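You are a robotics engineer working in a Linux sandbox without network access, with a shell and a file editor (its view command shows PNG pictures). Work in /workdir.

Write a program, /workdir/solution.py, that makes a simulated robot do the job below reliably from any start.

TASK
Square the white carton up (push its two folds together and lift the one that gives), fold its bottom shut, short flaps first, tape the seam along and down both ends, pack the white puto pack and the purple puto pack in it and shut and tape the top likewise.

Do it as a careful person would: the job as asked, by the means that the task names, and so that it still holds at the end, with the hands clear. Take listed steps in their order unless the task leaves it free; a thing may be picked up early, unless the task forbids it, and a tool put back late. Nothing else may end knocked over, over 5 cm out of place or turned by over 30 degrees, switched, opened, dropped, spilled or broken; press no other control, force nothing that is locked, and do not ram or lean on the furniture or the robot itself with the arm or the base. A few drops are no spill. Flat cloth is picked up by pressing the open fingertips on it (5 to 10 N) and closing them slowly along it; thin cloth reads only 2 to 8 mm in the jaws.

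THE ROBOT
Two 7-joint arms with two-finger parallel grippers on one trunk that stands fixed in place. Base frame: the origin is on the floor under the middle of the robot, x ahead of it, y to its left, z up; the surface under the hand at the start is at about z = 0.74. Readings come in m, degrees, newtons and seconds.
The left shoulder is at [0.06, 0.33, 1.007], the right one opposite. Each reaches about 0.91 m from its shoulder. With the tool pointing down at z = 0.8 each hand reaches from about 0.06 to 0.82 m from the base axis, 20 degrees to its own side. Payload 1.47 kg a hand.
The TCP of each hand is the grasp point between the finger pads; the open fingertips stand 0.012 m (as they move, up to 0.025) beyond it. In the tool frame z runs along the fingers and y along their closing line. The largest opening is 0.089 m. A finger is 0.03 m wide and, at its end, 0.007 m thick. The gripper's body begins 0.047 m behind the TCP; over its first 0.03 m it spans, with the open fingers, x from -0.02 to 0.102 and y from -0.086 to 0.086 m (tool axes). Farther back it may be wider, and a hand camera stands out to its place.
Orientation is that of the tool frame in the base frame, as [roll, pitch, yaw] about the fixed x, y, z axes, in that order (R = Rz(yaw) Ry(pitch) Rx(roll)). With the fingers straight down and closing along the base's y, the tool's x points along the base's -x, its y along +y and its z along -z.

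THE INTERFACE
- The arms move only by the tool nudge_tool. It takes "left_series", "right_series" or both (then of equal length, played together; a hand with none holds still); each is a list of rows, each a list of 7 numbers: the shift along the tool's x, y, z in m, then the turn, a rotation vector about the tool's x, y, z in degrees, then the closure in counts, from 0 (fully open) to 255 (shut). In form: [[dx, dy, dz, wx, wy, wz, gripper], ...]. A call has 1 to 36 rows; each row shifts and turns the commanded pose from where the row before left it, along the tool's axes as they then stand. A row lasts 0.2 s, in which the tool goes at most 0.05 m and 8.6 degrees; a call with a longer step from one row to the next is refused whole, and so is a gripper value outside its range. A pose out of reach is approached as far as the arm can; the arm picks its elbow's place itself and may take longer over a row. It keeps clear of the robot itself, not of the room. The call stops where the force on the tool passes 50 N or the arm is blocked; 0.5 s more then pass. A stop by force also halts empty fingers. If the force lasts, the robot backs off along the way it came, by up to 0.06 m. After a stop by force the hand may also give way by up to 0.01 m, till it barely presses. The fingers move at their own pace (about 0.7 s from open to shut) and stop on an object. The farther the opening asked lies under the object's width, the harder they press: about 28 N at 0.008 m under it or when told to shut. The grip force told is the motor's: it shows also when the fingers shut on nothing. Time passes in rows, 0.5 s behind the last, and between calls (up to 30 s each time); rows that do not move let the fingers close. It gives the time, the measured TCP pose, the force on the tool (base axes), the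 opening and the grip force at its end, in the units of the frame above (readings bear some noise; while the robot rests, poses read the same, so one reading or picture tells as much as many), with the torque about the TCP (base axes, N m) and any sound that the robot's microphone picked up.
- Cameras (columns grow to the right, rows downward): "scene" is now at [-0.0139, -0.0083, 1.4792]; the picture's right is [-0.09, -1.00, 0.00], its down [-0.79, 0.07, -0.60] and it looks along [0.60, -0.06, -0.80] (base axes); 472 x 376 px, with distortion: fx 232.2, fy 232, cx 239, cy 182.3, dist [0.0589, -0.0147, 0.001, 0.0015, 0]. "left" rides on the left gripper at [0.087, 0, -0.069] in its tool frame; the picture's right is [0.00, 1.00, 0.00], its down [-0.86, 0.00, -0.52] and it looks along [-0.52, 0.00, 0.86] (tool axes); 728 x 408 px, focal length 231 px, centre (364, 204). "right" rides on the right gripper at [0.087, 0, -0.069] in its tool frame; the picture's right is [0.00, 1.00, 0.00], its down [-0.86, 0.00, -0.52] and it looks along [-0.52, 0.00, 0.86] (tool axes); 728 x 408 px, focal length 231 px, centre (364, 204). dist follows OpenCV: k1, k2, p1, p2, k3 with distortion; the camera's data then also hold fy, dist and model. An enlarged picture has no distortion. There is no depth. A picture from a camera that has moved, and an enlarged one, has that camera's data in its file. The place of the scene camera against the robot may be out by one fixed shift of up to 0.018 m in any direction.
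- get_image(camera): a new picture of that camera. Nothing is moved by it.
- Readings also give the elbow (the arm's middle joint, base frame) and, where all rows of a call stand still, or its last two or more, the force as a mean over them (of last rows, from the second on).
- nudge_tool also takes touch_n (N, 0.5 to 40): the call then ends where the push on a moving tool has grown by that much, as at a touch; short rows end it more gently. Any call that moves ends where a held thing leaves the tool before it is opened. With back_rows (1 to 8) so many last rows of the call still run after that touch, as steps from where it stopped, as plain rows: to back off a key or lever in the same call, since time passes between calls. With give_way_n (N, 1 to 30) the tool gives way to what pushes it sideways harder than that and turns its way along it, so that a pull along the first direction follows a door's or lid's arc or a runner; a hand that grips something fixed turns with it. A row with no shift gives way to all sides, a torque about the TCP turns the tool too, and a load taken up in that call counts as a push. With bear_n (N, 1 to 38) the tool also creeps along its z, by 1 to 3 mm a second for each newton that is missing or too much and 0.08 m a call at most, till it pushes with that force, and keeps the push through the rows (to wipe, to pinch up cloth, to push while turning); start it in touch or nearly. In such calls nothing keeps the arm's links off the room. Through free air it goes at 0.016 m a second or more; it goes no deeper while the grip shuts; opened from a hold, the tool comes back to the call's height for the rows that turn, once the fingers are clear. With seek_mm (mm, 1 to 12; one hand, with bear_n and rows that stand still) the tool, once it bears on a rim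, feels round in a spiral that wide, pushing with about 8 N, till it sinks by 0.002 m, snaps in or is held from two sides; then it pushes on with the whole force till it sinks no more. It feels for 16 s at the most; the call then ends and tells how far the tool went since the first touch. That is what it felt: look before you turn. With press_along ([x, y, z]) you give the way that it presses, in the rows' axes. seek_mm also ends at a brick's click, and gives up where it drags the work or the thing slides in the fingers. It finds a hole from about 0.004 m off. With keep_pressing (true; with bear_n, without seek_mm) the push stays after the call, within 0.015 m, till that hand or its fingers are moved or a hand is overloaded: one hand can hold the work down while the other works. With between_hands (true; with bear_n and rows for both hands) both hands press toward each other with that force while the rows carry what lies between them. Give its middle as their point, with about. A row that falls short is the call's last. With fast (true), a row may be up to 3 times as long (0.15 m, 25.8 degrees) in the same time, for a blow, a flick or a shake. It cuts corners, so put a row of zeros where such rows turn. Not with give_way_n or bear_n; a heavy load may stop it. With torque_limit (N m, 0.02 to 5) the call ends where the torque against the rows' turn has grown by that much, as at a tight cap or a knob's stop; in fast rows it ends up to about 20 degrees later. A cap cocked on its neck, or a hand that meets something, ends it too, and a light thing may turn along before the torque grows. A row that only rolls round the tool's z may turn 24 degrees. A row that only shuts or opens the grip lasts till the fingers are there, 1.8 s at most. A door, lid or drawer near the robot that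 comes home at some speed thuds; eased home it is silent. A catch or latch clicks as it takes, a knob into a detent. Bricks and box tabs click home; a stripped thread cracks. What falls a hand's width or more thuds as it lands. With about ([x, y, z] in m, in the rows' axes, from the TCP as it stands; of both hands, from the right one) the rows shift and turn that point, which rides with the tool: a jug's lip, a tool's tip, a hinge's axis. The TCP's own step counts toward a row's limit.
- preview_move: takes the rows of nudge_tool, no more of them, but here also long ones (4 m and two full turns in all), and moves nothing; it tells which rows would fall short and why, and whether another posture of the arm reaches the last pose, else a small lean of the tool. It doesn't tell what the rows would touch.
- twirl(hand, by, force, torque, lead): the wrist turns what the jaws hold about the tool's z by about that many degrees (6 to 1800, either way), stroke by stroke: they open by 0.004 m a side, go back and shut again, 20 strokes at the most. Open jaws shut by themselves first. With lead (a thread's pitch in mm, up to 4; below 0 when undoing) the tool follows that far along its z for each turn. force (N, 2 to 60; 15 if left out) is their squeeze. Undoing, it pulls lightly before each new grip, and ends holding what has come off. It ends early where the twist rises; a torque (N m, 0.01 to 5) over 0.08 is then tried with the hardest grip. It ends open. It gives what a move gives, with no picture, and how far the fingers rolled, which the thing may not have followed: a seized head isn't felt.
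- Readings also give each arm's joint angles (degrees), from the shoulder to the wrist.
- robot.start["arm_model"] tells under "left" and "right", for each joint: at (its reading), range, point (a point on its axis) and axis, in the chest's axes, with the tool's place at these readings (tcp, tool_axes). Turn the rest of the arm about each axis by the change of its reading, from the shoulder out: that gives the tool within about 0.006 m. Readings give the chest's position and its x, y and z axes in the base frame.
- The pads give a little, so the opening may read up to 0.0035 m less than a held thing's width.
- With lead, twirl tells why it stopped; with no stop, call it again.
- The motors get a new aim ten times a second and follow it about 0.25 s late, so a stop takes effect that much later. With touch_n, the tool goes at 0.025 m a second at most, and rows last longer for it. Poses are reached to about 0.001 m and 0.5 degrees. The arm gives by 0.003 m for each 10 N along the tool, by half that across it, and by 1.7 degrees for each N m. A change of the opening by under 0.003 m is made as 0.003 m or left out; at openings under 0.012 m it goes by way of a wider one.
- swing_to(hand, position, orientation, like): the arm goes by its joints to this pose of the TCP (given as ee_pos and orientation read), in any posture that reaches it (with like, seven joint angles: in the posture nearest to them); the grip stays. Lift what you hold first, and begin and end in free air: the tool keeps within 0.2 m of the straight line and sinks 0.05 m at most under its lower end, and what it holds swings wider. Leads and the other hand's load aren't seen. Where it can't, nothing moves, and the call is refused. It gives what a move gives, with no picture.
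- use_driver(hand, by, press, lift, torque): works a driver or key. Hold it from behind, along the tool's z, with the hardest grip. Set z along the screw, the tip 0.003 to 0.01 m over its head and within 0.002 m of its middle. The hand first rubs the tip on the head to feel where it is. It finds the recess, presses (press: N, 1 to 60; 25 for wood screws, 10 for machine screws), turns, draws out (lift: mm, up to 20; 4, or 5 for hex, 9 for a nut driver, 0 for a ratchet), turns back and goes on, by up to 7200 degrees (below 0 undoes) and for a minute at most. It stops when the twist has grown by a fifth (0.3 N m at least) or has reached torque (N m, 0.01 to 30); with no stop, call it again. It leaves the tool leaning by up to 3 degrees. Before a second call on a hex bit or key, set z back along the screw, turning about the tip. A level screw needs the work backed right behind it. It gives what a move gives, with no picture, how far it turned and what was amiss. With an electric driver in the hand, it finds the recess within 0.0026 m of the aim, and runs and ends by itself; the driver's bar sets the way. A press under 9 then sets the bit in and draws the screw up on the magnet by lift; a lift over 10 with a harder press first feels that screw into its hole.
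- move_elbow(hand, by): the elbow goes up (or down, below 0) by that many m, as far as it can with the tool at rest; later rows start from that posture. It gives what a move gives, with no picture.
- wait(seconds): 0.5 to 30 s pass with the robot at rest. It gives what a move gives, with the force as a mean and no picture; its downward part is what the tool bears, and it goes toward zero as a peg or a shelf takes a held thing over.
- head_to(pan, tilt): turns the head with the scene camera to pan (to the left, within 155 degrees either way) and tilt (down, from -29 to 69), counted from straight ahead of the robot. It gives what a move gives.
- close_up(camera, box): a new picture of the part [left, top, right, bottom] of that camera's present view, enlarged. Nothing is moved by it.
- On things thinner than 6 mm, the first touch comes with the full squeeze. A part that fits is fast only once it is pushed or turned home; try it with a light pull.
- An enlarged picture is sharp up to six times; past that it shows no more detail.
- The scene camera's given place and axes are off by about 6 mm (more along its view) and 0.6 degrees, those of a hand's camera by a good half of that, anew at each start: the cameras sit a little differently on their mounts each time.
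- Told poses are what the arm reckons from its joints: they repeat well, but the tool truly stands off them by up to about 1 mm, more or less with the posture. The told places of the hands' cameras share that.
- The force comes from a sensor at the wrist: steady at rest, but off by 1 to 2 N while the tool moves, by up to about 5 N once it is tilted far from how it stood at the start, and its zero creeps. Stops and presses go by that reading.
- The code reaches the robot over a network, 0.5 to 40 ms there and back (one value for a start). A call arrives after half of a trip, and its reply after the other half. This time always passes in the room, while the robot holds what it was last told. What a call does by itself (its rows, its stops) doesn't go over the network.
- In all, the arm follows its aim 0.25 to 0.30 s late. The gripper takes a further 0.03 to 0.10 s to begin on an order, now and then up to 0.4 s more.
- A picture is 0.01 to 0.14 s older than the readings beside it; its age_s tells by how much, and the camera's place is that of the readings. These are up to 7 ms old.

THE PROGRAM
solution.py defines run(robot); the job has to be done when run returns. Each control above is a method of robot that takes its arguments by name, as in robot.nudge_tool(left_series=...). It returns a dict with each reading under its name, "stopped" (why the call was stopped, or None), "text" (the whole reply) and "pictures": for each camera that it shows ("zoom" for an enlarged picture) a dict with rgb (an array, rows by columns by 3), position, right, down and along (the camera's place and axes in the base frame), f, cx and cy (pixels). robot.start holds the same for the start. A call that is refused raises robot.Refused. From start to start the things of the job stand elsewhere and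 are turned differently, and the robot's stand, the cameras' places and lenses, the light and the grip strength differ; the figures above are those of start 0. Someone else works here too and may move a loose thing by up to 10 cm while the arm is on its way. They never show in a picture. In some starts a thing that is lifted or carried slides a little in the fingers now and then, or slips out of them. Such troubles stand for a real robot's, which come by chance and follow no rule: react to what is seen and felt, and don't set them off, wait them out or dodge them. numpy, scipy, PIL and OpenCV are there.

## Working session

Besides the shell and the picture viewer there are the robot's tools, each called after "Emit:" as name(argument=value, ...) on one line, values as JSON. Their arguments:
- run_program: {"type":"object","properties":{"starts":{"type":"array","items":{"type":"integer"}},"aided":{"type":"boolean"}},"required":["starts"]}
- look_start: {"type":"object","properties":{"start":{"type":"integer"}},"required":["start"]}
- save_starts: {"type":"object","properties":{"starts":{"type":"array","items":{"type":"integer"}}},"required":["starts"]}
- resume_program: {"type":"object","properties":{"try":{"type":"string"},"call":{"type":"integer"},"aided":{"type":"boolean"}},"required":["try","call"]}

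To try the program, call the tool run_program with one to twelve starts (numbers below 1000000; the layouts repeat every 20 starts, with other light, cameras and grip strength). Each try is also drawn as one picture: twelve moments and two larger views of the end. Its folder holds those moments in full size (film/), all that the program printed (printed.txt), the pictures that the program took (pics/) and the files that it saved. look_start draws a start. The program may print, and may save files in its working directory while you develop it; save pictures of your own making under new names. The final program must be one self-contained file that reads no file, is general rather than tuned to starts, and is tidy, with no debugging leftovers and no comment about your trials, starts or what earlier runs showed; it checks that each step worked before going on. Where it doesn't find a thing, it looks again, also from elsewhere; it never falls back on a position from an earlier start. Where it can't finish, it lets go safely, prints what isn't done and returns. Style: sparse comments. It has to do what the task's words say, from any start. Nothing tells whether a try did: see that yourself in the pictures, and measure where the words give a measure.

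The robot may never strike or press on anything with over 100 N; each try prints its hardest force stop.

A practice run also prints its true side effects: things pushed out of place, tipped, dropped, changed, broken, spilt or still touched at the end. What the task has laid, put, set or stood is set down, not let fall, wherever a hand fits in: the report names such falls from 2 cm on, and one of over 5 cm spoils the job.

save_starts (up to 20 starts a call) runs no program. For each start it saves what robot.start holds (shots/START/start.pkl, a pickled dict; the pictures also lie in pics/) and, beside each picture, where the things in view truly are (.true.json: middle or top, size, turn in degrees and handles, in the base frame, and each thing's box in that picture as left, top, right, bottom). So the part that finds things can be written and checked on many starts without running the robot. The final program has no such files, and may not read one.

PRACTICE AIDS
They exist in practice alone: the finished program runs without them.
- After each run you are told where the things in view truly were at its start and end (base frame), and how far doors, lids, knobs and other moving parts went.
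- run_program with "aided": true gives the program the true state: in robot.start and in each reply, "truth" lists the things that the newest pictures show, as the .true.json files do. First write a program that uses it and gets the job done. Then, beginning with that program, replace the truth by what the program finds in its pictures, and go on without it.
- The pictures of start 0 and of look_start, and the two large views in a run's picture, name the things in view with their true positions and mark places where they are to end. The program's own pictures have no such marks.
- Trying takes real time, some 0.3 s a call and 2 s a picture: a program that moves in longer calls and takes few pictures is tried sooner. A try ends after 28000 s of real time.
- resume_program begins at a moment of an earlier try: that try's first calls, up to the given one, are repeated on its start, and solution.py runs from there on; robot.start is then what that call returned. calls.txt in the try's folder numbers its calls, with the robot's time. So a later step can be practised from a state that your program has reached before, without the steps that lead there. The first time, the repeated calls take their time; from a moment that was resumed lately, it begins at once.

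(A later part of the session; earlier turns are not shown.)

```bash
cd /workdir && wc -l dev/src/* && cat dev/build.sh
```

```text
  284 dev/src/a_motion.py
  186 dev/src/b_eyes.py
  152 dev/src/b_see.py
   74 dev/src/b_truth.py
  683 dev/src/c_job.py
   81 dev/src/d_log.py
 1460 total
#!/bin/bash
# build.sh: solution.py for practice (with logging and dev/exp.py); build.sh final: without them
cd /workdir; S=dev/src; cat $S/a_motion.py $S/b_see.py $S/b_eyes.py $S/c_job.py > solution.py
[ "$1" = final ] || cat $S/d_log.py dev/exp.py >> solution.py; python3 -m py_compile solution.py
```

```bash
cd /workdir && cat dev/src/a_motion.py
```

```text
import itertools

import cv2
import numpy as np
from scipy import ndimage
from scipy.spatial.transform import Rotation

X, Y, Z = np.eye(3)
HANDS = ("left", "right")
SIDE = {"left": 1, "right": -1}
TABLE = 0.74
OPENING = 0.0887
ELBOW_BOUND = -0.54           # the right elbow stays left of this, off the wall
TIP = 0.0245                  # shut fingertips beyond the TCP


class Trouble(Exception):
    """A step did not come out as it should."""


def vec(*a):
    return np.array(a, float)


def unit(a):
    return a / np.linalg.norm(a)


def cos(deg):
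    return np.cos(np.radians(deg))


def sin(deg):
    return np.sin(np.radians(deg))


def turn(axis, deg):
    return Rotation.from_rotvec(unit(axis) * np.radians(deg)).as_matrix()


def heading(deg):
    return vec(cos(deg), sin(deg), 0)


def wrap(deg, period=360):
    return (deg + period / 2) % period - period / 2


def frame(z, x):
    z = unit(z)
    x = unit(x - z * (x @ z))
    return np.column_stack([x, np.cross(z, x), z])


def rotvec(R):
    return Rotation.from_matrix(R).as_rotvec()


def closure(gap):
    return int(round(255 * (1 - gap / OPENING)))


class Arm:
    """Kinematics of one arm, to choose postures that last through a move."""

    def __init__(self, model, chest):
        self.zero = np.radians(model["at"])
        self.limits = np.radians(model["range"])
        self.points = np.array(model["point"]) + chest
        self.axes = np.array([unit(np.array(a, float)) for a in model["axis"]])
        self.tcp = np.array(model["tcp"]) + chest
        self.tool = np.array(model["tool_axes"]).T

    def chain(self, q):
        turns = Rotation.from_rotvec(self.axes * (q - self.zero)[:, None]).as_matrix()
        R, t, points, axes = np.eye(3), np.zeros(3), [], []
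        for r, point, axis in zip(turns, self.points, self.axes):
            points.append(R @ point + t)
            axes.append(R @ axis)
            t, R = t + R @ (point - r @ point), R @ r
        return R @ self.tcp + t, R @ self.tool, np.array(points), np.array(axes)

    def step(self, q, p, R, elbow=Z):
        at, tool, points, axes = self.chain(q)
        J = np.vstack([np.cross(axes, at - points).T, 0.3 * axes.T])
        miss = np.r_[p - at, 0.3 * rotvec(R @ tool.T)]
        size = np.linalg.norm(miss)
        dq = J.T @ np.linalg.solve(J @ J.T + 1e-4 * np.eye(6), miss * min(1, 0.1 / (size + 1e-9)))
        idle = np.linalg.svd(J)[2][-1]
        rise = idle[:3] @ np.cross(axes[:3], points[3] - points[:3]) @ elbow
        return dq, size, idle * np.clip(3 * rise, -0.1, 0.1)

    def solve(self, q, p, R, elbow):
        """A posture near q for the pose, with the elbow drawn that way."""
        for i in range(50):
            dq, miss, drift = self.step(q, p, R, elbow)
            q = np.clip(q + dq + drift * (i < 42), *self.limits.T)
        return q if miss < 0.002 else None

    def room(self, q):
        """Degrees to the nearest joint limit; less with a straight wrist or the elbow near wall or mast."""
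        limit = np.degrees(np.minimum(q - self.limits[:, 0], self.limits[:, 1] - q)).min()
        x, y, _ = self.chain(q)[2][3]
        return min(limit, 8 + abs(np.degrees(q[5])), 500 * (y - ELBOW_BOUND), 500 * (np.hypot(x + 0.08, y) - 0.1))

    def follow(self, q, poses):
        """The posture after these poses, and the least room on the way."""
        p0, R0 = self.chain(q)[:2]
        margin = 90.0
        for p, R, *_ in poses:
            w = rotvec(R @ R0.T)
            n = 1 + int(max(np.linalg.norm(p - p0) / 0.04, np.linalg.norm(w) / 0.15))
            for s in np.arange(1, n + 1) / n:
                for _ in range(3):
                    dq, miss, _ = self.step(q, p0 + s * (p - p0), Rotation.from_rotvec(s * w).as_matrix() @ R0)
                    q = q + dq
                margin = min(margin, self.room(q) if miss < 0.003 else -90)
            if margin < 0:
                break
            p0, R0 = p, R
        return q, margin


class Hands:
    """Moves the tools through poses (position, axes[, closure]) of the base frame."""

    def __init__(self, robot):
        self.robot, self.now = robot, robot.start
        chest = vec(*robot.start["chest position"])
        self.arms = {h: Arm(robot.start["arm_model"][h], chest) for h in HANDS}
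        self.aim = {h: self.pose(h) for h in HANDS}
        self.grip = {h: max(0, closure(self.gap(h))) for h in HANDS}
        self.zero = {h: vec(*self.now[h + "_wrist_force"]) for h in HANDS}
        self.load = dict.fromkeys(HANDS)

    def pose(self, h):
        R = Rotation.from_euler("xyz", self.now[h + "_orientation"], degrees=True).as_matrix()
        return vec(*self.now[h + "_ee_pos"]), R

    def force(self, h):
        return vec(*self.now[h + "_wrist_force"]) - self.zero[h]

    def tare(self, *hands):
        for h in hands:
            self.zero[h] = vec(*self.now[h + "_wrist_force"])

    def heard(self, sound):
        return any(line.startswith("heard") and sound in line for line in self.now["text"].splitlines())

    def gap(self, h):
        return self.now[h + "_finger_gap"]

    def joints(self, h):
        return np.radians(self.now[h + "_joint angles"])

    def wait(self, seconds):
        self.now = self.robot.wait(seconds=seconds)

    def rows(self, paths, step, twist):
        rows, at = {h: [] for h in paths}, dict(self.aim)
        for stage in zip(*paths.values()):
            legs, n = {}, 1
            for h, (p, R, *grip) in zip(paths, stage):
                self.grip[h] = grip[0] if grip else self.grip[h]
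                p0, R0 = at[h]
                legs[h], at[h] = (R0, p - p0, rotvec(R0.T @ R)), (p, R)
                n = max(n, np.linalg.norm(p - p0) / step, np.degrees(np.linalg.norm(legs[h][2])) / twist)
            n = int(np.ceil(n - 1e-6))
            for h, (R0, shift, w) in legs.items():
                for i in range(n):
                    R = R0 @ Rotation.from_rotvec(w * i / n).as_matrix()
                    rows[h].append([*(R.T @ shift / n).tolist(), *np.degrees(w / n).tolist(), self.grip[h]])
        return rows, at

    def move(self, paths, step=0.03, twist=7.0, touch=None):
        """Plays the hands' paths together. Returns whether a touch of that force ended them."""
        rows, end = self.rows(paths, step, twist)
        began = {h: (self.aim[h][0], np.linalg.norm(self.force(h))) for h in paths}
        count = len(next(iter(rows.values())))
        size = -(-count // -(-count // 36))
        for i in range(0, count, size):
            series = {h + "_series": r[i:i + size] for h, r in rows.items()}
            self.now = self.robot.nudge_tool(**series, **({"touch_n": touch} if touch else {}))
            stopped, short = self.now["stopped"], "out of reach" in self.now["text"]
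            if stopped or short:
                break
        self.aim = {**end, **{h: self.pose(h) for h in paths if stopped or short}}
        if stopped and touch and "as much as was asked" in stopped:
            return True
        if stopped and "left the tool" in stopped:
            if not any(self.load[h] for h in paths):
                return self.move(paths, step, twist, touch)
            self.load.update(dict.fromkeys(paths))
        if stopped or short:
            raise Trouble(stopped or "an arm fell short of its aim")
        for h, (start, load) in began.items():
            if max(load, np.linalg.norm(self.force(h))) < 3:
                self.trim(h, end[h][0] - start)
        return False

    def trim(self, h, way):
        """Rows are relative, so a miss after a long free move shows how the aim is really turned."""
        (p, R), at = self.aim[h], self.pose(h)[0]
        if np.linalg.norm(way) > 0.06 and np.linalg.norm(at - p) > 0.0012:
            self.aim[h] = at, Rotation.from_rotvec(np.cross(way, at - p) / (way @ way + 0.02)).as_matrix() @ R

    def go(self, h, *path, **how):
        return self.move({h: path}, **how)

    def shift(self, shifts, **how):
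        return self.move({h: [(self.aim[h][0] + d, self.aim[h][1])] for h, d in shifts.items()}, **how)

    def bear(self, h, way, force, give):
        """Presses on until the tool pushes that way with the force; it gives by about so many mm per N."""
        for _ in range(10):
            lack = force + self.force(h) @ way
            if lack < 1.5:
                return
            self.shift({h: way * min(lack * give / 1000, 0.004)}, step=0.003)
        raise Trouble(f"the {h} hand finds nothing to bear on")

    def close(self, h, grip):
        self.go(h, (*self.aim[h], grip))

    def swing(self, h, p, R, q):
        angles = Rotation.from_matrix(R).as_euler("xyz", degrees=True)
        try:
            self.now = self.robot.swing_to(hand=h, position=p.tolist(), orientation=angles.tolist(),
                                           like=np.degrees(q).tolist())
        except self.robot.Refused as why:
            raise Trouble(f"the {h} arm can't swing there: {why}")
        if self.now["stopped"] or np.linalg.norm(self.pose(h)[0] - p) > 0.01:
            self.aim[h] = self.pose(h)
            raise Trouble(self.now["stopped"] or f"the {h} arm's swing fell short")
        self.aim[h] = (p, R)
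        rise = self.arms[h].chain(q)[2][3, 2] - self.now[h + "_elbow"][2]
        if abs(rise) > 0.025:
            self.now = self.robot.move_elbow(hand=h, by=rise)

    def posture(self, h, path):
        """A posture at the path's start, elbow high, from which the arm can follow all of it."""
        arm, best = self.arms[h], (0, None)
        for aside, roll in itertools.product((0, 20, -20, 40, -40), (0, -110, 110)):
            q = arm.solve(np.radians([0, 0, 0, 110, 0, 70, roll]), *path[0][:2], cos(aside) * Z + sin(aside) * Y)
            margin = -90 if q is None else arm.follow(q, path)[1]
            if margin > best[0] + 2:
                best = (margin, q)
            if best[0] > 18:
                break
        if best[1] is None:
            raise Trouble(f"out of the {h} arm's reach")
        return best

    def easiest(self, h, plans):
        """Of plans that each begin with a path, the first that the arm follows with ease, or else the best."""
        best = 0, None
        for plan in plans:
            try:
                best = max(best, (self.posture(h, plan[0])[0], plan), key=lambda pair: pair[0])
            except Trouble:
                continue
            if best[0] > 10:
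                break
        if best[1] is None:
            raise Trouble(f"out of the {h} arm's reach")
        return best[1]

    def travel(self, paths):
        """Goes through free air to the start of each path: straight if the posture stays good."""
        straight = {}
        for h, path in paths.items():
            arm, (margin, q) = self.arms[h], self.posture(h, path)
            reached, room = arm.follow(self.joints(h), path[:1])
            room = min(room, arm.follow(reached, path)[1])
            drop = arm.chain(q)[2][3, 2] - arm.chain(reached)[2][3, 2]
            half_turn = np.linalg.norm(rotvec(path[0][1] @ self.aim[h][1].T)) > 2.9
            if room < min(15, margin - 3) or drop > 0.02 or half_turn:
                self.swing(h, *path[0][:2], q)
            p, R, *grip = path[0]
            if not (np.allclose(p, self.aim[h][0]) and np.allclose(R, self.aim[h][1]) and grip in ([], [self.grip[h]])):
                straight[h] = path[:1]
        if straight:
            self.move(straight, step=0.04, twist=8.0)
        self.tare(*paths)
```

```bash
cd /workdir && cat dev/src/b_see.py dev/src/b_eyes.py
```

```text
# ---- pictures

WOOD = vec(0.25, 0.24)                    # hues as (ln R/G, ln G/B)
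HUES = np.array([(0.03, 0.06), (0.75, 0.09), (0.75, 0.09), (0.41, 0.62), (0.32, -0.5), (0.14, 0.5)])
CARD, HUB, RED, AMBER, PURPLE, YELLOW, LIGHT, OTHER = range(8)


class View:
    """A camera's picture as maps: how much each pixel is of each hue, and how light."""

    def __init__(self, picture, shift=0):
        self.origin = vec(*picture["position"]) + shift
        self.axes = np.array([picture["right"], picture["down"], picture["along"]], float)
        self.lens = picture["f"], picture.get("fy", picture["f"]), picture["cx"], picture["cy"]
        self.distortion = picture.get("dist", (0, 0))[:2]
        log = np.log(cv2.GaussianBlur(np.float32(picture["rgb"]), (0, 0), 0.8) + 6)
        a, b = log[..., 0] - log[..., 1] - WOOD[0], log[..., 1] - log[..., 2] - WOOD[1]
        lit = np.clip(2 * (log.max(2) - 3), 0, 1)
        self.maps = [np.float32(lit * np.clip(np.minimum(a * u + b * v, 1) - abs(a * v - b * u), 0, 1))
                     for u, v in (HUES - WOOD) / ((HUES - WOOD) ** 2).sum(1, keepdims=True)] + [log[..., 1]]
        self.reddish = a - b > 0.2
        self.maps[YELLOW] = np.minimum(2 * cv2.GaussianBlur(self.maps[YELLOW], (0, 0), 2), 1)

    def read(self, layer, points, shifts=np.zeros((1, 3))):
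        """The map at the points (columns) under each shift (rows); NaN outside the picture."""
        x, y, z = np.float32(self.axes @ shifts.T)[:, :, None] + np.float32(self.axes @ (points - self.origin).T)[:, None]
        z = np.maximum(z, 0.01)
        x, y = x / z, y / z
        (fx, fy, cx, cy), (k1, k2) = self.lens, self.distortion
        r2 = np.minimum(x * x + y * y, 3)
        bulge = 1 + k1 * r2 + k2 * r2 * r2
        return cv2.remap(self.maps[layer], np.float32(cx + fx * bulge * x), np.float32(cy + fy * bulge * y),
                         cv2.INTER_LINEAR, borderValue=np.nan)

    def contrast(self, line):
        """How clearly an edge or a streak shows along a straight line of points."""
        away = line[0] - self.origin
        across = unit(np.cross(line[-1] - line[0], away)) * max(0.003, 1.2 * np.linalg.norm(away) / self.lens[0])
        light = self.read(LIGHT, line, np.outer((1, -1, 0), across))
        return abs(np.nan_to_num(np.tanh(6 * (light - np.roll(light, 1, 0)))).mean(1)).max()

    def hub(self, normal):
        """The middle of the gun's red hub if it faces that way, and by how much it is then out of round."""
        outlines = cv2.findContours(np.uint8(self.reddish), cv2.RETR_EXTERNAL, cv2.CHAIN_APPROX_NONE)[0]
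        rim = max(outlines, key=lambda o: cv2.contourArea(o) ** 2 / len(o) ** 2, default=np.zeros((0, 1, 2)))[:, 0]
        rim = rim[rim[:, 1] > 1]
        if len(rim) < 150:
            return None, np.inf
        rays = np.c_[(rim - self.lens[2:]) / self.lens[:2], np.ones(len(rim))] @ self.axes
        plane = frame(normal, self.axes[0])
        flat = (rays / -(rays @ normal)[:, None]) @ plane[:, :2]
        middle = np.linalg.lstsq(np.c_[2 * flat, np.ones(len(flat))], (flat ** 2).sum(1), rcond=None)[0][:2]
        radii = np.linalg.norm(flat - middle, axis=1)
        return self.origin + 0.038 / radii.mean() * plane @ vec(*middle, -1), radii.std() / radii.mean()


class Prism:
    """A convex outline (anticlockwise) drawn out from low to high, as a part of a thing's shape."""

    def __init__(self, hue, outline, low, high, axes=np.eye(3), origin=np.zeros(3)):
        foot, top = (origin + np.c_[outline, np.full(len(outline), z)] @ axes.T for z in (low, high))
        sides = np.cross(np.roll(foot, -1, 0) - foot, axes[:, 2])
        self.hue = hue
        self.normals = np.vstack([sides / np.linalg.norm(sides, axis=1, keepdims=True), -axes[:, 2], axes[:, 2]])
        self.bounds = (self.normals * np.vstack([foot, foot[0], top[0]])).sum(1)
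        self.edges = np.vstack([foot, top, foot]), np.vstack([np.roll(foot, -1, 0), np.roll(top, -1, 0), top])

    def cast(self, eye, rays):
        """How far along each ray it is met, and its normal there."""
        facing = rays @ self.normals.T + 1e-12
        reach = (self.bounds - self.normals @ eye) / facing
        entry = np.where(facing < 0, reach, 0)
        met = entry.max(1) < np.where(facing > 0, reach, np.inf).min(1)
        return np.where(met, entry.max(1), np.inf), self.normals[entry.argmax(1)]


def oblong(x0, x1, y0, y1):
    return np.array([(x0, y0), (x1, y0), (x1, y1), (x0, y1)])


def disc(x, y, radius, corners=16):
    return vec(x, y) + radius * np.array([heading(360 * i / corners)[:2] for i in range(corners)])


class Probes:
    """Pairs of points astride the edges of a shape as a camera sees it, with the hues that they should show."""

    def __init__(self, shape, eye, astride, spacing):
        starts, ends = (np.vstack([part.edges[i] for part in shape]) for i in (0, 1))
        counts = np.int32(np.cumsum(np.linalg.norm(ends - starts, axis=1)) / spacing)
        counts = np.diff(np.r_[0, counts])
        edge = np.repeat(np.arange(len(counts)), counts)
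        points = starts[edge] + np.concatenate([(np.arange(n) + 0.5) / max(n, 1) for n in counts])[:, None] * (ends - starts)[edge]
        across = np.cross((ends - starts)[edge], points - eye)
        across *= astride / np.linalg.norm(across, axis=1, keepdims=True)
        one = np.vstack([points + across, points - across])
        other = np.roll(one, len(points), 0)
        depths, normals = map(np.array, zip(*(part.cast(eye, one - eye) for part in shape)))
        first, depth = depths.argmin(0), depths.min(0)
        hue = np.where(depth < np.inf, np.array([part.hue for part in shape])[first], OTHER)
        normal = normals[first, np.arange(len(one))]
        border = hue != np.roll(hue, len(points))
        crease = ((normal * np.roll(normal, len(points), 0)).sum(1) < 0.9) | (np.roll(depth, len(points)) > depth + 0.04)
        self.borders = [(h, one[border & (hue == h)], other[border & (hue == h)]) for h in set(hue[border]) - {OTHER}]
        self.fills = [(h, one[~border & (hue == h)][::4]) for h in set(hue[~border]) - {OTHER}]
        marked = (border | crease) & (hue != OTHER)
        self.marks = one[marked], other[marked]

    def score(self, view, R, shifts, shading):
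        """How well the picture shows them when turned by R and shifted, from 0 to about 1."""
        read = lambda layer, points: view.read(layer, points @ R.T, shifts)
        if not self.borders:
            return 0.0
        fit = np.prod([np.maximum(np.nan_to_num(np.tanh(1.5 * (read(h, inner) - read(h, outer)))).mean(1), 0) + 0.01
                       for h, inner, outer in self.borders], 0) ** (1 / len(self.borders))
        if shading:
            steps = np.tanh(5 * abs(read(LIGHT, self.marks[0]) - read(LIGHT, self.marks[1])))
            fit = (1 - shading) * fit + shading * np.nan_to_num(steps).mean(1)
        if self.fills:
            fit = fit * np.nan_to_num(np.hstack([read(h, points) for h, points in self.fills]), nan=0.7).mean(1)
        return fit


def match(shape, views, at, yaw, reach, swivel, stance=np.eye(3), shading=0.0):
    """The best (score, place, yaw) of a shape that slides and swivels around the given ones."""
    ticks = np.linspace(-reach, reach, 2 * int(np.clip(reach / 0.01, 4, 15)) + 1)
    pitch = ticks[1] - ticks[0]
    shifts = at + np.array([(x, y, 0) for x in ticks for y in ticks])
    yaws = yaw + np.linspace(-swivel, swivel, 2 * int(np.clip(swivel / 6, 3, 30)) + 1)
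    scores = np.zeros((len(yaws), len(shifts)))
    for view in views:
        astride = max(0.9 * pitch, 1.5 * np.linalg.norm(view.origin - at) / view.lens[0])
        for i, angle in enumerate(yaws):
            R = turn(Z, angle) @ stance
            if i == 0 or swivel > 10:
                middle = R if swivel > 10 else turn(Z, yaw) @ stance
                probes = Probes(shape, middle.T @ (view.origin - at), astride, 3 * astride)
            scores[i] += probes.score(view, R, shifts, shading) / len(views)
    weights = np.maximum(scores - 0.9 * scores.max(), 0) ** 2
    i, j = np.unravel_index(scores.argmax(), scores.shape)
    weights *= (abs(np.arange(len(yaws)) - i) < 3)[:, None] & (np.linalg.norm(shifts - shifts[j], axis=1) < 2.5 * pitch)
    weights[i, j] += 1e-9
    return scores[i, j], weights.sum(0) @ shifts / weights.sum(), weights.sum(1) @ yaws / weights.sum()


def refine(shape, view, at, yaw, stance=np.eye(3)):
    fit = 0, at, yaw
    for reach, swivel, shading in ((0.028, 9, 0.1), (0.01, 4, 0.3), (0.004, 1.5, 0.5)):
        fit = match(shape, [view], *fit[1:], reach, swivel, stance, shading)
    return fit


# ---- the things

FORWARD = frame(-Z, X)                    # tool down, its camera on the far side
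HELD = turn(Y, -46.5) @ FORWARD           # the tool on the gun, whose tail then bears on the palm
ROLLER = vec(0.1415, -0.0505, 0.030)      # in the gun's frame: x to the nose, z off its plate
HANDLE, BUTT, ROLL = vec(-0.058, -0.017, 0.0294), vec(-0.128, -0.017, 0.03), vec(0.035, 0.011, 0.051)
OPEN, SHUT = (0, 0, 0, 0), (90, 90, 90, 90)


def gun_shape(plate):
    outline = np.array([(-0.041, -0.032), (0.144, -0.058), (0.148, -0.04), (0.06, 0.024), (-0.041, 0.024)])
    return [Prism(RED, oblong(-0.152, -0.026, -0.028, -0.006), 0.014, 0.044), Prism(plate, outline, 0, 0.003),
            Prism(AMBER, disc(*ROLL[:2], 0.055, 20), 0.005, 0.05), Prism(HUB, disc(*ROLL[:2], 0.038, 20), 0.004, 0.051)]


def pack_shape(hue):
    buns = (-0.072, -0.024, 0.024, 0.072)
    return ([Prism(CARD, oblong(-0.099, 0.099, -0.029, 0.029), 0, 0.015)]
            + [Prism(hue, disc(x, 0, 0.023, 10), 0.02, 0.024) for x in buns]
            + [Prism(YELLOW, disc(x, 0, 0.008, 6), 0.039, 0.04) for x in buns if hue == CARD])


# How each loose thing may lie: its shape, its axes and the height of its origin.
STANCES = {"white pack": {"right way up": (pack_shape(CARD), np.eye(3), 0)},
           "purple pack": {"right way up": (pack_shape(PURPLE), np.eye(3), 0)},
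           "tape gun": {"right way up": (gun_shape(OTHER), np.eye(3), 0),
                        "over": (gun_shape(CARD), turn(X, 180), 0.056),
                        "on edge": (gun_shape(OTHER), turn(Y, -22) @ turn(X, -90), 0.052)}}
LEAST_SCORE = {"white pack": 0.22, "purple pack": 0.2, "tape gun": 0.12}


class Place:
    """Where and how a loose thing lies."""

    def __init__(self, centre, yaw, stance="right way up", score=1.0):
        self.centre, self.yaw, self.stance, self.score = vec(centre[0], centre[1], TABLE), yaw, stance, score

    def near(self, other, distance):
        return np.linalg.norm(self.centre - other.centre) < distance

    def of_gun(self, point):
        """Where a point of the gun's frame is, keeping its height."""
        lying = STANCES["tape gun"][self.stance][1] @ point
        return self.centre + turn(Z, self.yaw) @ vec(*lying[:2], point[2])


class Box(Place):
    """The carton, with the angles of its front flaps (near, right, far, left when on top) and back flaps."""

    HEIGHTS = {"flat": 0.004, "lying": 0.078, "inverted": 0.1255, "upright": 0.0515}

    def __init__(self, centre, yaw, stance, flaps=OPEN, back=0):
        super().__init__(centre, yaw, stance)
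        self.flaps, self.back = flaps, back
        self.far, self.left = heading(yaw), heading(yaw + 90)
        self.height = self.HEIGHTS[stance]
        self.top = self.centre + (self.height + 0.05) * Z
        self.face = self.top + 0.0015 * Z

    def at(self, centre, yaw):
        return Box(centre, yaw, self.stance, self.flaps, self.back)

    def folded(self, flaps):
        return Box(self.centre, self.yaw, self.stance, flaps, self.back)

    def shape(self):
        axis, across = (-X, Z) if self.stance in ("flat", "lying") else (Z, X)
        skew = 2 if self.stance == "flat" else 90
        rise, middle = 0.153 * (sin(skew) * across - cos(skew) * Y), self.height * Z
        corners = [middle + side * 0.1115 * Y + level * rise / 2 for side, level in ((1, -1), (-1, -1), (-1, 1), (1, 1))]
        panels = []
        for a, b, angle in zip(corners, np.roll(corners, -1, 0), self.flaps):
            along, half, centre = unit(b - a), np.linalg.norm(b - a) / 2, (a + b) / 2
            inward = np.cross(along, axis) * np.sign(np.cross(along, axis) @ (middle - a))
            hinge = (0.05 if half > 0.1 else 0.047) * axis
            for origin, way, length, width in (
                    (centre - 0.05 * axis, axis, 0.1, half),
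                    (centre + hinge, cos(angle) * axis + sin(angle) * inward, 0.0755, half - 0.002),
                    (centre - hinge, sin(self.back) * inward - cos(self.back) * axis, 0.0755, half - 0.002)):
                panels.append(Prism(CARD, oblong(0, length, -width, width), -0.0015, 0.0015,
                                    np.column_stack([way, along, np.cross(way, along)]), origin))
        return panels


class Eyes:
    """Finds the things in pictures and judges the work on the carton."""

    def __init__(self, robot):
        self.robot = robot
        self.scene_shift, self.bias = np.zeros(3), np.zeros(3)

    def view(self, camera):
        return View(self.robot.get_image(camera=camera)["pictures"][camera], self.scene_shift * (camera == "scene"))

    def thing(self, name, camera, around, wide=False):
        """The thing within 0.15 m of that point, or within twice that; None if it isn't seen."""
        self.latest = view = self.view(camera)
        best = Place(around, 0, score=0)
        for offset in [(0, 0)] + wide * list(itertools.product((-0.14, 0.14), repeat=2)):
            for stance, (shape, axes, height) in STANCES[name].items():
                fit = match(shape, [view], around + vec(*offset, height), 0, 0.15, 180 if name == "tape gun" else 90, axes)
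                fit = match(shape, [view], *fit[1:], 0.06, 10, axes)
                score, at, yaw = refine(shape, view, *fit[1:], axes)
                if score > best.score:
                    best = Place(at, wrap(yaw), stance, score)
            if best.score > 0.35:
                break
        return best if best.score > LEAST_SCORE[name] else None

    def table_end(self, gun):
        """How far to the right of the gun, just seen, the table goes."""
        ys = gun.centre[1] - np.arange(0.08, 0.35, 0.004)
        line = np.array([(gun.centre[0], y, TABLE) for y in ys])
        grey = np.nan_to_num(self.latest.read(CARD, line, np.outer(np.linspace(0, 0.15, 9), X))).mean(0) > 0.3
        return ys[grey.argmax() if grey.any() else -1]

    def search(self, box):
        """Roughly where the carton is, looked for over the whole width of the table."""
        views = [self.view(camera) for camera in ("left", "right", "scene")]
        _, at, yaw = max((match(box.shape(), views, vec(0.47, y, TABLE), 0, 0.25, 90) for y in (-0.3, 0.1)), key=lambda fit: fit[0])
        return box.at(at, yaw)

    def carton(self, *guesses):
        """The guess that the carton is most like, at the place where it is seen; None if it isn't."""
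        self.views = [self.view(camera) for camera in ("left", "right", "scene")]
        (score, at, yaw), box = max(((match(box.shape(), self.views, box.centre, box.yaw, 0.15, 36), box) for box in guesses),
                                    key=lambda pair: pair[0][0])
        _, places, yaws = zip(*(refine(box.shape(), view, at, yaw) for view in self.views))
        if score < 0.15 or np.linalg.norm(places[0] - places[1]) > 0.03:
            return None
        centre = (places[0] + places[1]) / 2 - self.bias
        for view, place in zip(self.views, places):
            view.origin += centre - place
        self.scene_shift = np.clip(self.scene_shift + centre - places[2], -0.035, 0.035)
        return box.at(centre, (yaws[0] + yaws[1]) / 2)

    def moved(self, box):
        views = [self.view(camera) for camera in ("left", "right", "scene")]
        score, at, _ = match(box.shape(), views, box.centre, box.yaw, 0.12, 18)
        return np.linalg.norm(at - box.centre) > 0.02 and score > 1.4 * match(box.shape(), views, box.centre, box.yaw, 0.01, 2)[0]

    def reversed(self, flat):
        """Whether the slots between the flat carton's upper flaps lie right of its middle."""
        line = flat.centre + 0.006 * Z + np.outer(np.r_[-0.12:-0.055:14j, 0.055:0.12:14j], flat.far)

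        def darkness(side):
            shifts = np.outer(0.035 * side + np.linspace(-0.012, 0.012, 25), flat.left)
            light = [np.nan_to_num(view.read(LIGHT, line, shifts)).mean(1) for view in self.views[:2]]
            return (np.median(light, 1) - np.min(light, 1)).sum()

        return darkness(-1) > 2 * darkness(1)

    def flap(self, box, out):
        """The angle at which the free edge of the flap on that side shows best."""
        half, width, low = (0.0765, 0.1, 0) if abs(out @ box.far) > 0.5 else (0.1115, 0.06, 0.003)
        hinge = box.top + half * out - low * Z + np.outer(np.linspace(-width, width, 20), np.cross(Z, out))
        return max(range(-20, 101, 5),
                   key=lambda a: sum(view.contrast(hinge + 0.0755 * (cos(a) * Z - sin(a) * out)) for view in self.views))

    def taped(self, box):
        """Whether tape covers the seam and runs down both ends."""
        astride = np.outer((-0.008, 0.008), box.far)
        for view, out in zip(self.views, (box.left, -box.left)):
            seam = box.face + np.outer(np.linspace(0, 0.1, 20), out)
            tail = box.face + 0.113 * out - np.outer(np.linspace(0.015, 0.035, 10), Z)
            if min((view.read(AMBER, line, astride) > 0.25).mean() for line in (seam, tail)) < 0.85:
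                return False
        return True

    def inside(self, name, box, side):
        """Whether the left camera sees the pack's buns along that wall of the carton."""
        line = box.centre + 0.04 * Z + np.outer(np.linspace(-0.09, 0.09, 46), box.left)
        shifts = np.outer(side * np.linspace(0.015, 0.06, 16), box.far)
        hue, least = (PURPLE, 0.3) if name == "purple pack" else (YELLOW, 0.05)
        return np.nan_to_num(self.view("left").read(hue, line, shifts)).mean(1).max() > least

    def held_gun(self, p, R):
        """The tool's axes in the frame of the gun that it holds, and the hub's place in the tool's frame."""
        view = self.view("right")
        axes = min((turn(Y, pitch) @ HELD for pitch in np.arange(-30, 30, 0.5)), key=lambda a: view.hub(R @ a[2])[1])
        hub, miss = view.hub(R @ axes[2])
        if miss > 0.03:
            raise Trouble("the tape gun isn't seen in the hand")
        return axes, R.T @ (hub - p)
```

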